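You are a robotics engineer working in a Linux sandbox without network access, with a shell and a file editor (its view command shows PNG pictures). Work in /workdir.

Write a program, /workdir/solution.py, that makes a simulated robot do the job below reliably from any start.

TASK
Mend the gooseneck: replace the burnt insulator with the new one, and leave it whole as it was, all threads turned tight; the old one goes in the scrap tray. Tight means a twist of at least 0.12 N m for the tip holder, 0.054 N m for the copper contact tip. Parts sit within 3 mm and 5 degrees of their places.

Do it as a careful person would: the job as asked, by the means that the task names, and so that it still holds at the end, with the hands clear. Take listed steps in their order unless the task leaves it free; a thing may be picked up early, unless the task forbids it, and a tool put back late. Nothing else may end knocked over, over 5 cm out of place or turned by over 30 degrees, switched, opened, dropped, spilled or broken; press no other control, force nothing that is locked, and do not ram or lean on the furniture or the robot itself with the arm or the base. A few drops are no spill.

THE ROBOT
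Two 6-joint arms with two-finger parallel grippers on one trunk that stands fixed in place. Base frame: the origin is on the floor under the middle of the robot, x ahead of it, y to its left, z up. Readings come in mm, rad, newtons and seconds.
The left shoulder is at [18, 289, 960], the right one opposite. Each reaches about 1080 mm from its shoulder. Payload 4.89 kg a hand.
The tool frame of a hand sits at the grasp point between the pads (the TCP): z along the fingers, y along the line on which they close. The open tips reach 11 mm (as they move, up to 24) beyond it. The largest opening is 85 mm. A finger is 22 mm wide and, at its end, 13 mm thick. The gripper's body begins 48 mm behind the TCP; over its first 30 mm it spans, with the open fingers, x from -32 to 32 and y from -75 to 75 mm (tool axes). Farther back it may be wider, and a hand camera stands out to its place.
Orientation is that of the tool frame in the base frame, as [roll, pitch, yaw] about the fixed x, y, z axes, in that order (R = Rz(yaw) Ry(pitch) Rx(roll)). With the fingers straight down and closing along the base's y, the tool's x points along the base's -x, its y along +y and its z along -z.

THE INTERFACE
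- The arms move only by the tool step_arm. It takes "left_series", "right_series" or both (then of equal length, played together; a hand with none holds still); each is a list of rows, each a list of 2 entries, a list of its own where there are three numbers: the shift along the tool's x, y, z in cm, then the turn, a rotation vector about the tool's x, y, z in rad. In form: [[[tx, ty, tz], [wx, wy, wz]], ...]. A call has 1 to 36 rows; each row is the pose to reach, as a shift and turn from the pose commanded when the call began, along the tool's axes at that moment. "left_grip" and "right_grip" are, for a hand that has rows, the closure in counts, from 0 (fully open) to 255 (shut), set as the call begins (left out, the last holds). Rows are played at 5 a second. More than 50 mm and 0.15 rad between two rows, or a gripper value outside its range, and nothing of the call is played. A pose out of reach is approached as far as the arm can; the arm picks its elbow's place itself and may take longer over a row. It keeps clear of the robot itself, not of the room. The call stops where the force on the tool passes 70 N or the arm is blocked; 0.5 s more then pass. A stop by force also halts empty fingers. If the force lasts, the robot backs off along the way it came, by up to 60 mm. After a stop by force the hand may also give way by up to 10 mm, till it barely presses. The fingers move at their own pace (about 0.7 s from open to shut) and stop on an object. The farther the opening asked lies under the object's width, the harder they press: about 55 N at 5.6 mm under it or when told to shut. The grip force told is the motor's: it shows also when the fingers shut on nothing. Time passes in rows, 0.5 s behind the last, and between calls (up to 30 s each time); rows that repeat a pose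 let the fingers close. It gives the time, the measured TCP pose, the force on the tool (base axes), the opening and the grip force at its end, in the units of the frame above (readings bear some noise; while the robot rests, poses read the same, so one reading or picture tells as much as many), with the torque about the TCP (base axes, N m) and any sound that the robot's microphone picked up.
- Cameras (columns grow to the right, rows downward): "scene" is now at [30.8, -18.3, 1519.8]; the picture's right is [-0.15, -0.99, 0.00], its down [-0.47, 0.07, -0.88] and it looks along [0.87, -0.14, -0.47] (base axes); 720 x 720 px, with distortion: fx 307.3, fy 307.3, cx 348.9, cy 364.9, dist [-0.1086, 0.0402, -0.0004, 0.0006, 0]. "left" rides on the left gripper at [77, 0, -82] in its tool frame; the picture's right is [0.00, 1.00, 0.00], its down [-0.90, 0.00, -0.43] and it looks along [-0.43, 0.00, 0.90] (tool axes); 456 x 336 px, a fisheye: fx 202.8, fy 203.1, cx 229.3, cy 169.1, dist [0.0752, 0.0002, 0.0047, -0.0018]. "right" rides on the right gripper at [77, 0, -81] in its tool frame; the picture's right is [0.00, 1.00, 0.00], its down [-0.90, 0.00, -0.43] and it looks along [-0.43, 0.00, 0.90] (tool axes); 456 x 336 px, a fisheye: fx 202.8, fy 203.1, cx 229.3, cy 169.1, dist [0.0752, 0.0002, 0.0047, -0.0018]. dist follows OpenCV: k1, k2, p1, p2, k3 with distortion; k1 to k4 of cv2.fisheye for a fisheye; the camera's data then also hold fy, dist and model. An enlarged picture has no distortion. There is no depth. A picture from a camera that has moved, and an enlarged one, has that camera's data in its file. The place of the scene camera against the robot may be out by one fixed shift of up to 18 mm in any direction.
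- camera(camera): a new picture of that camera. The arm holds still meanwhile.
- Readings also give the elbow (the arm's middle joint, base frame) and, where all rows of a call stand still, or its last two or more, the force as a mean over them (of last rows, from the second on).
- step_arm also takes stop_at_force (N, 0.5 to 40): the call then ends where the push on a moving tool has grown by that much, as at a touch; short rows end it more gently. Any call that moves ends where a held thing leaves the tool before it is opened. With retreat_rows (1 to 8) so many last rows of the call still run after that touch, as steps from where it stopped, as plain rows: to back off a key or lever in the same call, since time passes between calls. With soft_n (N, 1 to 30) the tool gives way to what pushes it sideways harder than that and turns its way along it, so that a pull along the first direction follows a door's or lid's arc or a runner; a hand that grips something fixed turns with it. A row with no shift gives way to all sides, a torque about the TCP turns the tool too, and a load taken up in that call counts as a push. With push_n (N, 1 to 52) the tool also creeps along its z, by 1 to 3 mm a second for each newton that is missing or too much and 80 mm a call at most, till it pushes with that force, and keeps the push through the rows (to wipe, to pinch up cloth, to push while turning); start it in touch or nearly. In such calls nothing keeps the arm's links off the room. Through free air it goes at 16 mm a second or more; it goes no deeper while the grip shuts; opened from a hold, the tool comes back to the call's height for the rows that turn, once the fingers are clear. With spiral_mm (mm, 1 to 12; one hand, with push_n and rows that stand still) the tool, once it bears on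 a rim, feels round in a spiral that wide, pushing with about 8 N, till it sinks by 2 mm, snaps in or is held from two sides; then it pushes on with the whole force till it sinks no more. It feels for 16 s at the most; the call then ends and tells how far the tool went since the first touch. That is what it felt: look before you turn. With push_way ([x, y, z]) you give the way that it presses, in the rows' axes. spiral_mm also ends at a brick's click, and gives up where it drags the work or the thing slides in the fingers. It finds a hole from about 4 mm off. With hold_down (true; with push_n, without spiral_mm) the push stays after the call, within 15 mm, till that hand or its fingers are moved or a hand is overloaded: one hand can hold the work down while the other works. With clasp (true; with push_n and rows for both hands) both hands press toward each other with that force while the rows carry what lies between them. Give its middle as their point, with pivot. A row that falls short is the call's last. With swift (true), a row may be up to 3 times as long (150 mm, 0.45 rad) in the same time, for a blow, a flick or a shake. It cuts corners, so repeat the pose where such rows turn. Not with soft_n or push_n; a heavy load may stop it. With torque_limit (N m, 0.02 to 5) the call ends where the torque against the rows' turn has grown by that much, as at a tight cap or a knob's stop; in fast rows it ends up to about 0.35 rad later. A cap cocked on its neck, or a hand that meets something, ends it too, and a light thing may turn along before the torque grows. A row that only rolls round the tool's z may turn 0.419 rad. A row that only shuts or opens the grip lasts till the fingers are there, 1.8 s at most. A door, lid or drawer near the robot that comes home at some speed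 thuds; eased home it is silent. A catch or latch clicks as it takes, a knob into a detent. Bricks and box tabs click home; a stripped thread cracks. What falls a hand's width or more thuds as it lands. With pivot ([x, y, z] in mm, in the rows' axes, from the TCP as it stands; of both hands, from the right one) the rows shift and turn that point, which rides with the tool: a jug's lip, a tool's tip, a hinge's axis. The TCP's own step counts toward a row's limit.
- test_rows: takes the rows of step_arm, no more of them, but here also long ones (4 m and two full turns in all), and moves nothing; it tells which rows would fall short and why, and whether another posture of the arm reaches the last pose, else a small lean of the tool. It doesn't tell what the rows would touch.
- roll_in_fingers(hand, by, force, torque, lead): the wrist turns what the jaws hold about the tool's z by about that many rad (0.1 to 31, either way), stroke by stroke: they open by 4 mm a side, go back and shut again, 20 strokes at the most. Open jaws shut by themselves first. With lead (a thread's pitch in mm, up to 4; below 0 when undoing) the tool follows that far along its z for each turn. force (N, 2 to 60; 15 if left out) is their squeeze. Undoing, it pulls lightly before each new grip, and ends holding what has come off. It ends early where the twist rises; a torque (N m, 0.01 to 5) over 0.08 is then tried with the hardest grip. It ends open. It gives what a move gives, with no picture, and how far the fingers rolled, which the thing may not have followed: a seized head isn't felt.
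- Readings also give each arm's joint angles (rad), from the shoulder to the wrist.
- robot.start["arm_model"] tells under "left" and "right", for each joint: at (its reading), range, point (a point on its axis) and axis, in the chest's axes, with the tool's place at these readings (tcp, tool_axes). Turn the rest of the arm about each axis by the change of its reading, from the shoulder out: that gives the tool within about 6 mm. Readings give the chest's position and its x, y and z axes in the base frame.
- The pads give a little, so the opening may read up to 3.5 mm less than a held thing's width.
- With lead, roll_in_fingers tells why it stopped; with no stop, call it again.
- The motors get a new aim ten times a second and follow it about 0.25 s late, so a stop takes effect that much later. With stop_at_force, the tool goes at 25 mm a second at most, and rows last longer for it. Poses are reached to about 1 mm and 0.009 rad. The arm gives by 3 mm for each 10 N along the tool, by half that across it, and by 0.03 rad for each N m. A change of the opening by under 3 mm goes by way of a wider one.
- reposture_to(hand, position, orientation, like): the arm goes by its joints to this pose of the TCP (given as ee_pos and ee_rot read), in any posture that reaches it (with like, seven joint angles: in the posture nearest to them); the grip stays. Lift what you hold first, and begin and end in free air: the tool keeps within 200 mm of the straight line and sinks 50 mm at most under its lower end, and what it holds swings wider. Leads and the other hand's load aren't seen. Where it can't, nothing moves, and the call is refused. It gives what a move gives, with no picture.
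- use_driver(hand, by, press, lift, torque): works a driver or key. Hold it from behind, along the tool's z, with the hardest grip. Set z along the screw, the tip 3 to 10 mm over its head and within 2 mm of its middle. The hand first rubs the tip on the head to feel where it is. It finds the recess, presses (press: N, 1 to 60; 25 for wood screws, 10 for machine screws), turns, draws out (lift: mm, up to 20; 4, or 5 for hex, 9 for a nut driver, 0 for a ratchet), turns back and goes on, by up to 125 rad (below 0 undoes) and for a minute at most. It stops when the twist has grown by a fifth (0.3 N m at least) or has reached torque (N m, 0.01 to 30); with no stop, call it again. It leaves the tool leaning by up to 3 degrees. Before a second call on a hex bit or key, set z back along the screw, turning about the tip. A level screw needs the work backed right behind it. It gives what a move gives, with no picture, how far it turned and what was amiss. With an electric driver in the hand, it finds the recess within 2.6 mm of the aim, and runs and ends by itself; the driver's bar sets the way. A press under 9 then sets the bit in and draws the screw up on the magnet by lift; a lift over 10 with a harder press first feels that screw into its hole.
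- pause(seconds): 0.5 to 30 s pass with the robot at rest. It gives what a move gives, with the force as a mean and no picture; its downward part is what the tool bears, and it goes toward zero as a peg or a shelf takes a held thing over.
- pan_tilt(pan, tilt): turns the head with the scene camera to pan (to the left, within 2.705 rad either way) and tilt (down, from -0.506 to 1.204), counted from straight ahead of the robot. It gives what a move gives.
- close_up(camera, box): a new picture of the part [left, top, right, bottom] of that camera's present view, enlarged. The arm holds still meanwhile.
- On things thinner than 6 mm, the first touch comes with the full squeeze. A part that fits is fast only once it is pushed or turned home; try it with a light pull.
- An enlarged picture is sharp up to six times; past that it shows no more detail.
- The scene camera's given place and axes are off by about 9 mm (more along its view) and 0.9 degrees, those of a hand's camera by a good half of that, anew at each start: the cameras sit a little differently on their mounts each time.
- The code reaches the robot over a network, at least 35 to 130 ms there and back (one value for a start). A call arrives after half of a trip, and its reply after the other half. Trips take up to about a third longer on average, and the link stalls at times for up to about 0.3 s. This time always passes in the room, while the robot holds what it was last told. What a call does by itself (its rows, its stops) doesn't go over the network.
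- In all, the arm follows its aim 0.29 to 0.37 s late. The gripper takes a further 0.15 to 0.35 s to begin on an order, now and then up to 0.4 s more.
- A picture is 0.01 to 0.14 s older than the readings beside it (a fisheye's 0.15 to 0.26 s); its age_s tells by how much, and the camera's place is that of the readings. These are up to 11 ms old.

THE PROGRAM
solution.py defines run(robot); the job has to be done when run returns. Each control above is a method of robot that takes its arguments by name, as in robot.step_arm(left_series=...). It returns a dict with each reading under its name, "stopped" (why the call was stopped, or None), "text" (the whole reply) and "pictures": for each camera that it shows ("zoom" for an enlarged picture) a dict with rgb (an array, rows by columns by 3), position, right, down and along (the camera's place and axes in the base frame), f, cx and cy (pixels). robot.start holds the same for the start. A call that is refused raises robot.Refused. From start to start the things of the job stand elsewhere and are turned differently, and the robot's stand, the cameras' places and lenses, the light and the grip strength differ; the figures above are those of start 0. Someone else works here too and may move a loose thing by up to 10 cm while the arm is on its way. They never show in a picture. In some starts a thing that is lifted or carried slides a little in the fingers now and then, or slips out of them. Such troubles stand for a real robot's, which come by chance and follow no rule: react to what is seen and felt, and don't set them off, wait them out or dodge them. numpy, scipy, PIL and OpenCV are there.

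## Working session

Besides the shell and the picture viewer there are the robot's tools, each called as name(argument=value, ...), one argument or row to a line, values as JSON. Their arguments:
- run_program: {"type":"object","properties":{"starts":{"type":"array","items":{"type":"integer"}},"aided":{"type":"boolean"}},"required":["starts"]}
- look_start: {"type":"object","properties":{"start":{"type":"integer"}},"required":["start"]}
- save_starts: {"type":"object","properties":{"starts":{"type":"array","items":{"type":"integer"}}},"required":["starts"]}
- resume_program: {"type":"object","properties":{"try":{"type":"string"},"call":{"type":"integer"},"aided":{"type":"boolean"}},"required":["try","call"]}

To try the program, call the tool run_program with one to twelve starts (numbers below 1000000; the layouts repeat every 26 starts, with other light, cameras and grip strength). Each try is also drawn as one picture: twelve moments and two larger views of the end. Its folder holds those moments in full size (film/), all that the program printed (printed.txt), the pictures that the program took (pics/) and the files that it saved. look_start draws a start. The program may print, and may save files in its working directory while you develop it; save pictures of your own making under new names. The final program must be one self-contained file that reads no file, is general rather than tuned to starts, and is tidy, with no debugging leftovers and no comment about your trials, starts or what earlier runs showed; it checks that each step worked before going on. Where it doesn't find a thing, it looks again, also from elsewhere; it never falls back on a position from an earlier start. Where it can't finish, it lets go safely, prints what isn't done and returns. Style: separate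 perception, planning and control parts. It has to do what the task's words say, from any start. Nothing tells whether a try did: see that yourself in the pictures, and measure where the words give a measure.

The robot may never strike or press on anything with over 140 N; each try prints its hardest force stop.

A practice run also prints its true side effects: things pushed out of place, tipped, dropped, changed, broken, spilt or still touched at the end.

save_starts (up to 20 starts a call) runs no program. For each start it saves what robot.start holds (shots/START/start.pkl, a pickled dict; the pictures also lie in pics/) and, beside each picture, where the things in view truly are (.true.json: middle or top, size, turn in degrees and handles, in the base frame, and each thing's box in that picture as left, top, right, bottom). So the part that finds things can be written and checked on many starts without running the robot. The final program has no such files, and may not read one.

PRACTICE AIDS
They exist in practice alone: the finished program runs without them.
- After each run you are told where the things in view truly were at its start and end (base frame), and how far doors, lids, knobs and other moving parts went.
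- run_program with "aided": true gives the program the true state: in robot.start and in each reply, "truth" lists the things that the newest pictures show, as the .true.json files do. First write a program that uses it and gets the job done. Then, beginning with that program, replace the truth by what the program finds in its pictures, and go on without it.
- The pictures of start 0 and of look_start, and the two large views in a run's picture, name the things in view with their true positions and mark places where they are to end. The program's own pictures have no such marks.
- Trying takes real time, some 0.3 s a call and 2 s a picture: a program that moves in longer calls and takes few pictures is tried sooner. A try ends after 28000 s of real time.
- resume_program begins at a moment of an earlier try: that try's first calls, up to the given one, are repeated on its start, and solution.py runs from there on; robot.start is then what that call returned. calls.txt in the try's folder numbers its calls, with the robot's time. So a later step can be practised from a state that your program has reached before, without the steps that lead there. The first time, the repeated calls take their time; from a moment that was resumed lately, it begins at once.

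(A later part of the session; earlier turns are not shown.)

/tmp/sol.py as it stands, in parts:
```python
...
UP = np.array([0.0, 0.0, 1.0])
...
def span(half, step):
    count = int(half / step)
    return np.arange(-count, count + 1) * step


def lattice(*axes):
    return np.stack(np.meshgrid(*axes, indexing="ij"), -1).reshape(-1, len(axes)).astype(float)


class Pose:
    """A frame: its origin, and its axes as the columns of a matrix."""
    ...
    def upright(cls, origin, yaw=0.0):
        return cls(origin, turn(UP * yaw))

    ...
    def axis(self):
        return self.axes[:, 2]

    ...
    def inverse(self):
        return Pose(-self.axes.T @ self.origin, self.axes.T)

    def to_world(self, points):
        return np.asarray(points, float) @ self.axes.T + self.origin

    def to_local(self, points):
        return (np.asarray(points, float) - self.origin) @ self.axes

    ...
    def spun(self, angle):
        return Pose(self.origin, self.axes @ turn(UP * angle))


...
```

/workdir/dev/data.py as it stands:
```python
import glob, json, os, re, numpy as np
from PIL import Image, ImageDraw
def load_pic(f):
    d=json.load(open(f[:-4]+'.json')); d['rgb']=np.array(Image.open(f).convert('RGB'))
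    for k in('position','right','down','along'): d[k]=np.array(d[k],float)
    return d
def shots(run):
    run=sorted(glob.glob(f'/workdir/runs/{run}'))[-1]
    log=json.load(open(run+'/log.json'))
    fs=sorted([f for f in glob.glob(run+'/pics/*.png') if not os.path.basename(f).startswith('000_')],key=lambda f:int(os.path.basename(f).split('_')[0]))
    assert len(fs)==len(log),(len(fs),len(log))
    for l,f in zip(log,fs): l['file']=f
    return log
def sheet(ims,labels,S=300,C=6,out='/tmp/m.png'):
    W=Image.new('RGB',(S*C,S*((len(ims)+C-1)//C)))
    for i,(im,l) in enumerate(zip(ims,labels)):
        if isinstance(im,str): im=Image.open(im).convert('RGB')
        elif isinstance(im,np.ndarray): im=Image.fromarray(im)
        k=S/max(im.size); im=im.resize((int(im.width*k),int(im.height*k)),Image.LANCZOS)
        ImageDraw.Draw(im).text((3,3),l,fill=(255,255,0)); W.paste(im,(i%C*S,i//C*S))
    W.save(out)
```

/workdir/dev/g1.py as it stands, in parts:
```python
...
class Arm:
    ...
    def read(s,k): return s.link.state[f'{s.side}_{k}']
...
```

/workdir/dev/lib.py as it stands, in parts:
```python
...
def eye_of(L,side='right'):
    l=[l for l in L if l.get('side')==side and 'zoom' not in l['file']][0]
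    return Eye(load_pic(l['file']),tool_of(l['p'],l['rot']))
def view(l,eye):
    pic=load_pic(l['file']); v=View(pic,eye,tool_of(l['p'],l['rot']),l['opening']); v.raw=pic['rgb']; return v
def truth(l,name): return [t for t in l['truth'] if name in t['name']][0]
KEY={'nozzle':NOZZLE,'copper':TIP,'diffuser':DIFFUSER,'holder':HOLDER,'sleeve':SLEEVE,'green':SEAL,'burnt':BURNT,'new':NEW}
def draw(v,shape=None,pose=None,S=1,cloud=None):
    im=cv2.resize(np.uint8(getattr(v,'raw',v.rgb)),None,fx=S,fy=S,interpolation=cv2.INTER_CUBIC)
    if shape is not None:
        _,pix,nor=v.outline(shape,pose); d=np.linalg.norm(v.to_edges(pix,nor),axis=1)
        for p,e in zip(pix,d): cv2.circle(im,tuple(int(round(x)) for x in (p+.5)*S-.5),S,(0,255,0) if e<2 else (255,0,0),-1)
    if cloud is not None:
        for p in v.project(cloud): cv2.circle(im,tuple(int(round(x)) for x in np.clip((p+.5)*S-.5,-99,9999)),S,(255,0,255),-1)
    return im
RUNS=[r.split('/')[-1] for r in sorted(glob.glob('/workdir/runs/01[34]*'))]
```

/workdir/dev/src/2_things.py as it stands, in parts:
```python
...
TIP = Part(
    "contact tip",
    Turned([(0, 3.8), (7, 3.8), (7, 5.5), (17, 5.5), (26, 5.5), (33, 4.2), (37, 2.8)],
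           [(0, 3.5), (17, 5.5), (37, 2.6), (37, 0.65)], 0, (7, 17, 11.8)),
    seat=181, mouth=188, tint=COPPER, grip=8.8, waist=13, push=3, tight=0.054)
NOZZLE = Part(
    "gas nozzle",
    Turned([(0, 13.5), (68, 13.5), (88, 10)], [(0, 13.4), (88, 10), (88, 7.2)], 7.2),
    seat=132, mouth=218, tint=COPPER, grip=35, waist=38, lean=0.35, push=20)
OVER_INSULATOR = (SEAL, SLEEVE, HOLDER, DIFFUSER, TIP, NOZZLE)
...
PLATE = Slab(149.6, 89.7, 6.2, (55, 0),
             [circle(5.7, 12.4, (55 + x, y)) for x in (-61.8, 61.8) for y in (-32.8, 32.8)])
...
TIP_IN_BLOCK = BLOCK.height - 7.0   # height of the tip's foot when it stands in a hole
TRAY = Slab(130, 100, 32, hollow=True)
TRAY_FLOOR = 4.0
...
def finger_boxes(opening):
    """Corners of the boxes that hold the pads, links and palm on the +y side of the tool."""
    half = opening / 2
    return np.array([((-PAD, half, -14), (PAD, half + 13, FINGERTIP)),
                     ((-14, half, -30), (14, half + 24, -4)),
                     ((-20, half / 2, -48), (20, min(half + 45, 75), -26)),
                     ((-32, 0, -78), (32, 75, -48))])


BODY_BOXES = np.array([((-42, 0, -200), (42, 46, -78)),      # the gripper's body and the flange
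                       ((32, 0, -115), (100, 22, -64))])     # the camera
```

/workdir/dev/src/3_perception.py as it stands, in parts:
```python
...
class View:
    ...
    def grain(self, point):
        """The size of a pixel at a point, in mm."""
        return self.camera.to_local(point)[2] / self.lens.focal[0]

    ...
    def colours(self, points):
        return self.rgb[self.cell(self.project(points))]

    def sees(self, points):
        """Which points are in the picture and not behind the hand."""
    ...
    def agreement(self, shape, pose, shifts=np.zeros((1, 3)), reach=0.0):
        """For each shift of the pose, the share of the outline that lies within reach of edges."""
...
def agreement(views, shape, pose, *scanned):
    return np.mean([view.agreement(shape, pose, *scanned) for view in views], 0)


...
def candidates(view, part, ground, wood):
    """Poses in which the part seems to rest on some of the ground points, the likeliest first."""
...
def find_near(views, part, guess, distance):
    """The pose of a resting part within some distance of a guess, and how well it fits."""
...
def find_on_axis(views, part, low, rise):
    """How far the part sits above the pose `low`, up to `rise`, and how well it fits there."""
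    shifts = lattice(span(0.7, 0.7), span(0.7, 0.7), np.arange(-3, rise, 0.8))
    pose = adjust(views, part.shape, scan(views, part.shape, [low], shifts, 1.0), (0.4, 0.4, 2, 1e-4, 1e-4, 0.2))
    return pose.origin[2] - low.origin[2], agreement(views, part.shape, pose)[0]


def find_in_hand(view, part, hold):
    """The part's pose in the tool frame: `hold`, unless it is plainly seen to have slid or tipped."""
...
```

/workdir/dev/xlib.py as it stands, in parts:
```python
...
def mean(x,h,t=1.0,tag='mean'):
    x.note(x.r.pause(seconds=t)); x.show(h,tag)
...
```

View /tmp/m.png

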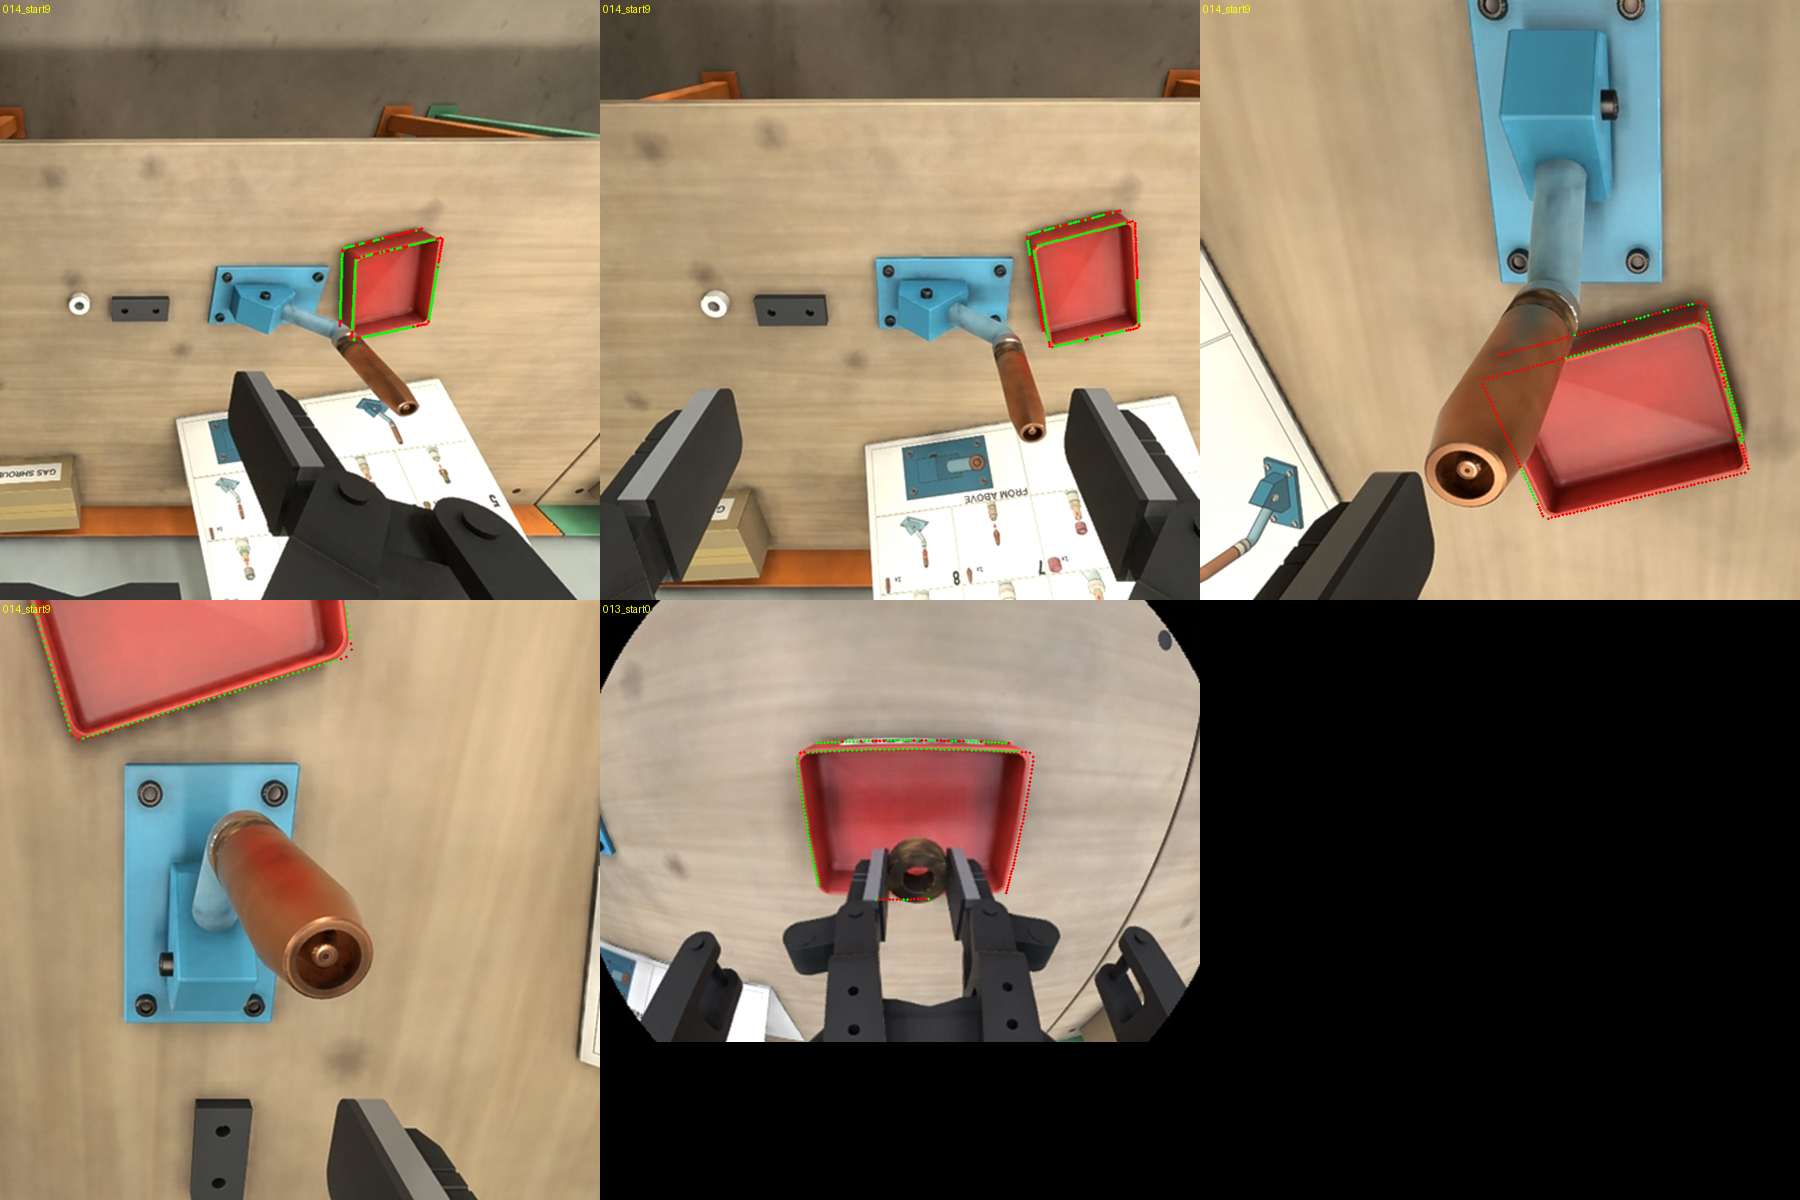

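```bash
cd /workdir/dev; sed -i 's/TRAY = Slab(130, 100, 32, hollow=True)/TRAY = Slab(128, 98, 30, hollow=True)/' src/2_things.py
cat > u4.py <<'EOF'
from lib import *
M=pickle.load(open('mounts.pkl','rb')); rng=np.random.default_rng(0); R={}
bad=[];lab=[]
for run in [r for r in RUNS if r<'014' or r[-2:] in('14','24')]:
    L=shots(run); eye=eye_of(L); N=np.r_[truth(L[0],'nozzle')['centre'][:2],740]; eye.error=M[run]; neck=Pose.upright(N,-math.pi/2)
    for l in L:
        w=l['tag'].split()
        if l.get('side')!='right' or len(w)<2 or w[1] not in KEY or w[0] not in('hover','neck','hand'): continue
        part=KEY[w[1]]
        try: t=truth(l,w[1])
        except: continue
        if t['tilt']>4: continue
        foot=np.r_[t['centre'][:2],t['centre'][2]-part.shape.length/2]; v=view(l,eye); t0=time.time()
        if w[0]=='hover':
            if foot[2]>760: continue
            foot[2]=740+5*(part is TIP)
            pose,s=find_near([v],part,Pose(foot+[*rng.uniform(-7,7,2),0]),10); e=pose.origin-foot
            s0=find_near([v],part,Pose(foot+[0,45,0]),10)[1]
        elif w[0]=='neck':
            h,s=find_on_axis([v],part,Pose(N+UP*part.seat),part.mouth-part.seat+3); e=np.r_[0,0,h]; pose=Pose(N+UP*(part.seat+h))
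            nxt=[p for p in OVER_INSULATOR if p.seat>part.seat and p is not NOZZLE]
            s0=find_on_axis([v],nxt[0],Pose(N+UP*nxt[0].seat),nxt[0].mouth-nxt[0].seat+3)[1] if nxt and part is not NOZZLE else 0
        else:
            if np.linalg.norm(foot-l['p'])>110: continue
            slide=rng.choice([0,0,4]); hold=v.tool.inverse()@Pose(foot+UP*slide); h=find_in_hand(v,part,hold); pose=v.tool@h; e=pose.origin-foot
            s=max(v.agreement(part.shape,pose.spun(a))[0] for a in part.shape.spins); s0=float(h is not hold); w[0]+=str(slide)
        R.setdefault((w[0],w[1]),[]).append([*abs(e),s,s0,time.time()-t0])
        if abs(e).max()>2.2: bad.append(draw(v,part.shape,pose)); lab.append(f"{run} {l['tag']} {w[0]} {e} {s:.2f}")
for k,a in sorted(R.items()):
    a=np.array(a); print(k,len(a),'maxerr',a[:,:3].max(0),'score min/med',a[:,3].min().round(2),np.median(a[:,3]).round(2),'other max/mean',a[:,4].max().round(2),a[:,4].mean().round(2),'t',a[:,5].mean().round(2))
print(len(bad)); sheet(bad[:30],lab,330,6)
EOF
python3 u4.py
```

```text
('hand0', 'burnt') 22 maxerr [0. 0. 0.] score min/med 0.35 0.55 other max/mean 0.0 0.0 t 0.27
('hand0', 'copper') 32 maxerr [0. 0. 0.] score min/med 0.26 0.56 other max/mean 0.0 0.0 t 0.36
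('hand0', 'diffuser') 28 maxerr [0. 0. 0.] score min/med 0.34 0.51 other max/mean 0.0 0.0 t 0.27
('hand0', 'green') 38 maxerr [0. 0. 0.] score min/med 0.33 0.64 other max/mean 0.0 0.0 t 0.26
('hand0', 'holder') 36 maxerr [0. 0. 0.] score min/med 0.4 0.67 other max/mean 0.0 0.0 t 0.34
('hand0', 'new') 12 maxerr [0. 0. 0.] score min/med 0.0 0.64 other max/mean 0.0 0.0 t 0.25
('hand0', 'nozzle') 24 maxerr [0. 0. 0.] score min/med 0.32 0.76 other max/mean 0.0 0.0 t 0.3
('hand0', 'sleeve') 30 maxerr [0. 0. 0.] score min/med 0.32 0.59 other max/mean 0.0 0.0 t 0.26
('hand4', 'burnt') 13 maxerr [0.31 0.63 1.35] score min/med 0.64 0.82 other max/mean 1.0 1.0 t 0.26
('hand4', 'copper') 17 maxerr [0.44 0.49 4.  ] score min/med 0.42 0.71 other max/mean 1.0 0.94 t 0.35
('hand4', 'diffuser') 21 maxerr [0.23 0.53 1.86] score min/med 0.59 0.82 other max/mean 1.0 1.0 t 0.27
('hand4', 'green') 17 maxerr [0.11 0.45 1.4 ] score min/med 0.62 0.83 other max/mean 1.0 1.0 t 0.27
('hand4', 'holder') 14 maxerr [0.74 0.63 4.  ] score min/med 0.33 0.84 other max/mean 1.0 0.93 t 0.34
('hand4', 'new') 9 maxerr [0.3  0.49 1.21] score min/med 0.75 0.8 other max/mean 1.0 1.0 t 0.28
('hand4', 'nozzle') 24 maxerr [2.45 0.67 4.  ] score min/med 0.35 0.74 other max/mean 1.0 0.33 t 0.29
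('hand4', 'sleeve') 23 maxerr [0.27 0.69 1.31] score min/med 0.72 0.8 other max/mean 1.0 1.0 t 0.27
('hover', 'copper') 6 maxerr [0.88 0.63 0.01] score min/med 0.68 0.72 other max/mean 0.0 0.0 t 0.51
('hover', 'diffuser') 6 maxerr [0.83 0.91 0.01] score min/med 0.81 0.86 other max/mean 0.0 0.0 t 0.29
('hover', 'green') 10 maxerr [1.3  0.68 0.01] score min/med 0.82 0.86 other max/mean 0.0 0.0 t 0.29
('hover', 'holder') 7 maxerr [1.03 0.82 0.01] score min/med 0.8 0.84 other max/mean 0.03 0.0 t 0.58
('hover', 'new') 11 maxerr [0.67 0.66 0.02] score min/med 0.83 0.86 other max/mean 0.0 0.0 t 0.3
('hover', 'nozzle') 6 maxerr [1.24 0.46 0.06] score min/med 0.74 0.8 other max/mean 0.02 0.0 t 0.37
('hover', 'sleeve') 10 maxerr [0.88 0.7  0.02] score min/med 0.66 0.77 other max/mean 0.25 0.03 t 0.28
('neck', 'burnt') 12 maxerr [0.   0.   1.22] score min/med 0.62 0.63 other max/mean 0.24 0.2 t 0.32
('neck', 'copper') 13 maxerr [0.   0.   2.05] score min/med 0.69 0.77 other max/mean 0.0 0.0 t 0.31
('neck', 'diffuser') 13 maxerr [0.   0.   1.73] score min/med 0.63 0.67 other max/mean 0.27 0.22 t 0.35
('neck', 'green') 12 maxerr [0.   0.   2.31] score min/med 0.61 0.63 other max/mean 0.27 0.25 t 0.29
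('neck', 'holder') 13 maxerr [0.  0.  1.6] score min/med 0.78 0.81 other max/mean 0.22 0.2 t 0.36
('neck', 'nozzle') 12 maxerr [0.   0.   1.34] score min/med 0.74 0.8 other max/mean 0.0 0.0 t 0.36
('neck', 'sleeve') 13 maxerr [0.   0.   1.65] score min/med 0.76 0.79 other max/mean 0.24 0.19 t 0.36
27
```

View /tmp/m.png

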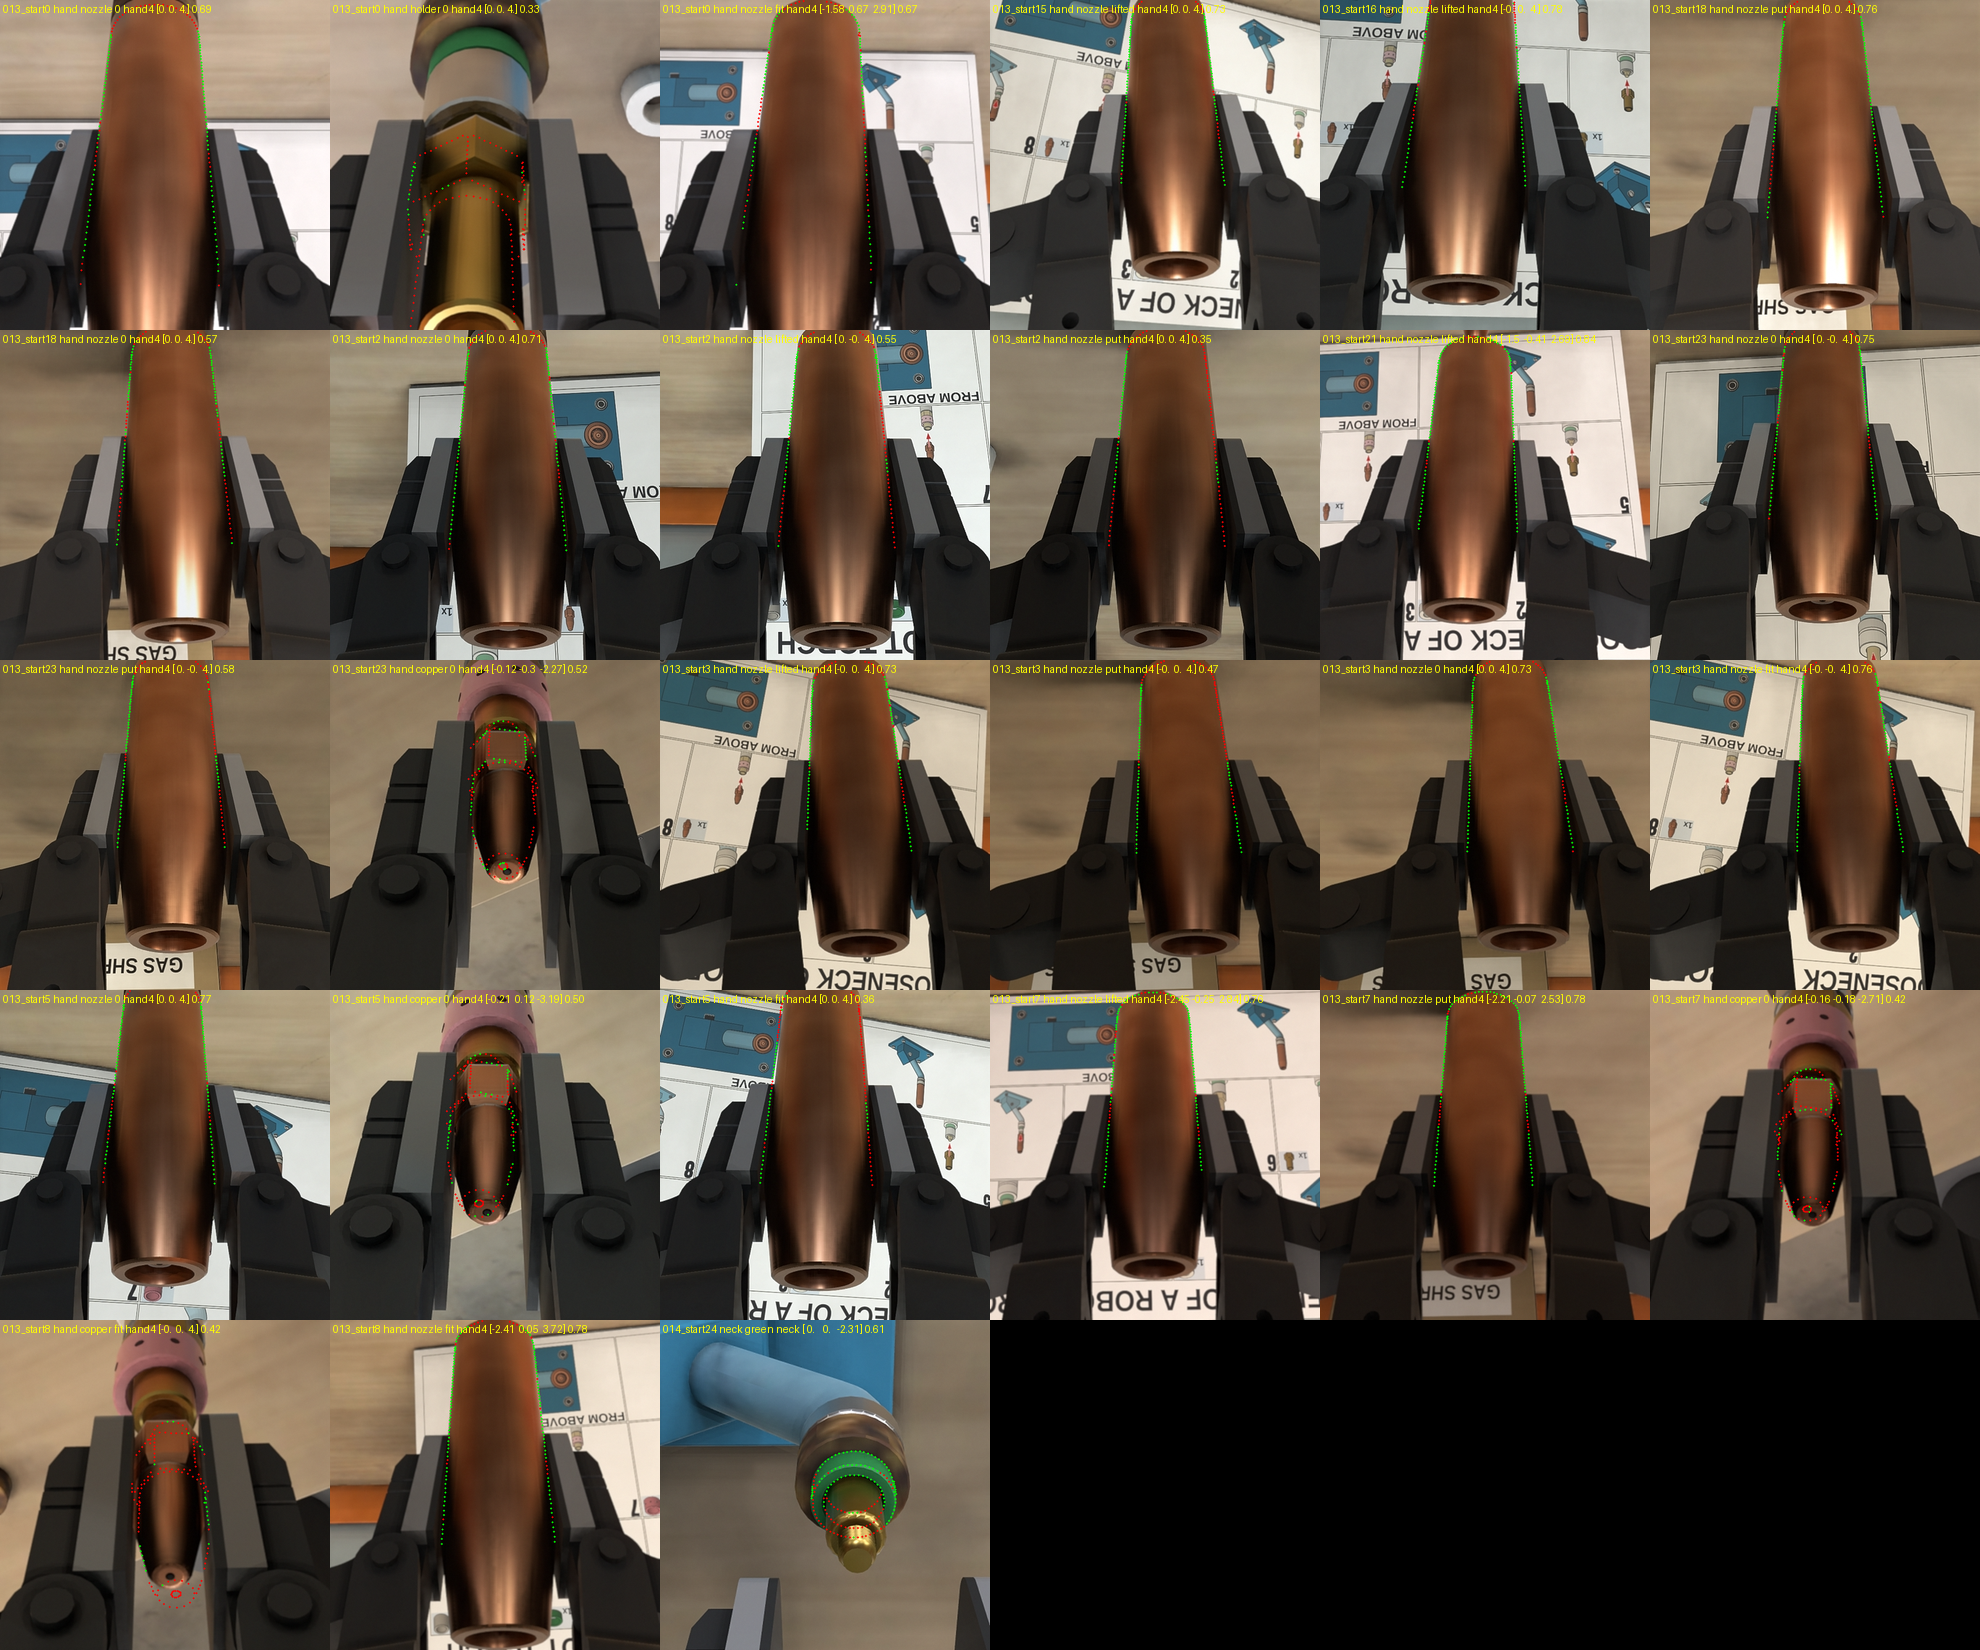

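```bash
cd /workdir/dev; python3 - <<'EOF'
p='src/2_things.py'; s=open(p).read()
s=s.replace("((-20, half / 2, -48), (20, min(half + 45, 75), -26)),","((-20, min(half, 16), -48), (20, min(half + 45, 75), -26)),")
s=s.replace("((-32, 0, -78), (32, 75, -48))])\n","((-32, 0, -78), (16, 75, -48))])\n")
s=s.replace("BODY_BOXES = np.array([((-42, 0, -200), (42, 46, -78)),      # the gripper's body and the flange\n","BODY_BOXES = np.array([((-32, 0, -78), (32, 75, -48)),       # the knuckles\n                       ((-42, 0, -200), (42, 46, -78)),      # the gripper's body and the flange\n")
open(p,'w').write(s)
EOF
cat > u5.py <<'EOF'
from lib import *
M=pickle.load(open('mounts.pkl','rb')); ims=[];lab=[]
for run in [r for r in RUNS if r>'014']:
    L=shots(run); eye=eye_of(L); N=np.r_[truth(L[0],'nozzle')['centre'][:2],740]; eye.error=M[run]; neck=Pose.upright(N,-math.pi/2)
    for l in L:
        w=l['tag'].split()
        if w[0]!='found': continue
        part=KEY[w[1]]; t=truth(l,w[1]); c=np.array(t['centre'],float)
        if not 735<c[2]<790: continue
        v=view(l,eye); t0=time.time()
        g=np.r_[c[:2]+[11,-17],740]+lattice(span(90,2),span(90,2),[0]); on=(abs(neck.to_local(g)[:,:2]-PLATE.middle[:2])<PLATE.half).all(1); g[on,2]+=6.2
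        wood=np.median(v.colours(g[v.sees(g)&~on]),0)
        C=candidates(v,part,g,wood); s=[round(float(v.agreement(part.shape,p)[0]),2) for p in C]
        e=C[0].to_world(part.shape.middle)-c if C else None
        print(run,w[1],'tilt',t['tilt'],'z',c[2],'grain',round(v.grain(c),2),'err',e,C and round(math.degrees(math.acos(np.clip(C[0].axis[2],-1,1)))),s,round(time.time()-t0,1))
        ims.append(draw(v,part.shape if C else None,C[0] if C else None)); lab.append(run+w[1])
sheet(ims,lab,300,7)
EOF
python3 u5.py
```

```text
014_start1 nozzle tilt 90 z 753.0 grain 0.36 err [0.05 0.27 0.53] 90 [0.37, 0.3, 0.3] 5.3
014_start1 copper tilt 90 z 754.0 grain 0.25 err [-0.59 -0.1  -1.01] 90 [0.49, 0.43, 0.33, 0.32] 3.9
014_start1 diffuser tilt 0 z 747.0 grain 0.23 err [-1.16  0.19 -0.  ] 0 [0.77] 2.3
014_start1 holder tilt 0 z 756.0 grain 0.23 err [-1.55  1.25 -0.  ] 0 [0.64, 0.31] 4.1
014_start11 nozzle tilt 0 z 784.0 grain 0.32 err [-1.02 -0.17  0.01] 0 [0.75, 0.37] 5.0
014_start11 copper tilt 90 z 746.0 grain 0.23 err [ 0.04 -0.35  0.8 ] 93 [0.55, 0.32, 0.31, 0.31, 0.31, 0.3] 5.9
014_start11 diffuser tilt 90 z 750.0 grain 0.3 err [-0.82 -1.01  0.01] 91 [0.64, 0.32] 2.4
014_start11 holder tilt 180 z 756.0 grain 0.23 err [-0.94 -0.23  0.  ] 180 [0.52] 4.4
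014_start11 sleeve tilt 0 z 748.0 grain 0.23 err [-0.68 -0.5  -0.01] 0 [0.8, 0.32] 2.8
014_start12 nozzle tilt 0 z 784.0 grain 0.33 err [0.17 0.42 0.01] 0 [0.84, 0.37] 4.9
014_start12 copper tilt 94 z 746.0 grain 0.23 err [-0.48 -1.04  0.81] 91 [0.52, 0.41, 0.38] 5.2
014_start12 diffuser tilt 0 z 747.0 grain 0.26 err [-0.28 -0.86 -0.  ] 0 [0.67] 3.2
014_start12 holder tilt 0 z 764.0 grain 0.22 err [ 0.67 -0.28 -1.8 ] 0 [0.75, 0.33] 3.9
014_start12 sleeve tilt 90 z 750.0 grain 0.26 err [ 0.06  0.13 -0.02] 92 [0.61, 0.51, 0.42] 3.5
014_start12 burnt tilt 90 z 753.0 grain 0.23 err [ 0.51 -0.17  1.  ] 88 [0.78, 0.35] 2.6
014_start13 nozzle tilt 90 z 753.0 grain 0.44 err [ 1.36 -0.86  0.42] 92 [0.84, 0.6] 6.1
014_start13 copper tilt 94 z 754.0 grain 0.23 err [ 0.95  0.43 -1.01] 93 [0.69, 0.39, 0.31] 6.2
014_start13 diffuser tilt 0 z 761.0 grain 0.27 err [  7.86   6.73 -14.  ] 0 [0.48, 0.35, 0.31] 2.4
014_start13 holder tilt 96 z 748.0 grain 0.23 err [0.59 2.42 1.63] 92 [0.44, 0.43, 0.35] 6.1
014_start13 sleeve tilt 90 z 750.0 grain 0.36 err [ 0.47 -0.91 -0.03] 87 [0.63, 0.37, 0.34, 0.33] 3.2
014_start13 green tilt 180 z 744.0 grain 0.23 err [ 0.74  0.31 -0.  ] 0 [0.86] 2.3
014_start13 burnt tilt 90 z 753.0 grain 0.24 err [0.73 0.46 0.97] 90 [0.71, 0.34] 2.7
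014_start14 nozzle tilt 0 z 784.0 grain 0.33 err [-0.21  0.61  0.01] 0 [0.8, 0.41] 4.8
014_start14 copper tilt 90 z 746.0 grain 0.3 err [-0.68  0.09  0.82] 89 [0.6, 0.37, 0.32] 4.2
014_start14 holder tilt 115 z 753.0 grain 0.23 err [ 1.81 -9.55 -3.36] 90 [0.42, 0.3] 5.1
014_start24 copper tilt 94 z 746.0 grain 0.23 err [-0.86  0.49  0.81] 91 [0.58, 0.35, 0.33] 6.1
014_start24 holder tilt 0 z 756.0 grain 0.23 err [-0.32  0.34  0.  ] 0 [0.71, 0.31] 5.2
014_start24 sleeve tilt 0 z 748.0 grain 0.24 err [-0.79  0.27 -0.01] 0 [0.75, 0.32, 0.32] 3.1
014_start24 green tilt 0 z 752.0 grain 0.23 err [ 0.11 -0.26 -1.8 ] 0 [0.81, 0.32, 0.31] 2.3
014_start24 burnt tilt 18 z 751.0 grain 0.23 err [-47.49 -29.4    3.  ] 87 [0.55, 0.52] 2.3
014_start9 nozzle tilt 90 z 753.0 grain 0.36 err [-0.55 -0.3   0.52] 92 [0.77, 0.59] 4.4
014_start9 copper tilt 94 z 754.0 grain 0.23 err None [] [] 4.4
014_start9 holder tilt 118 z 761.0 grain 0.23 err [ 1.4  -2.59 -5.14] 89 [0.36, 0.3] 3.8
014_start9 sleeve tilt 90 z 750.0 grain 0.24 err [-0.66 -1.81  0.02] 91 [0.68, 0.44, 0.33] 2.2
014_start9 burnt tilt 0 z 747.0 grain 0.24 err [-0.53 -0.16  0.  ] 0 [0.74] 2.2
```

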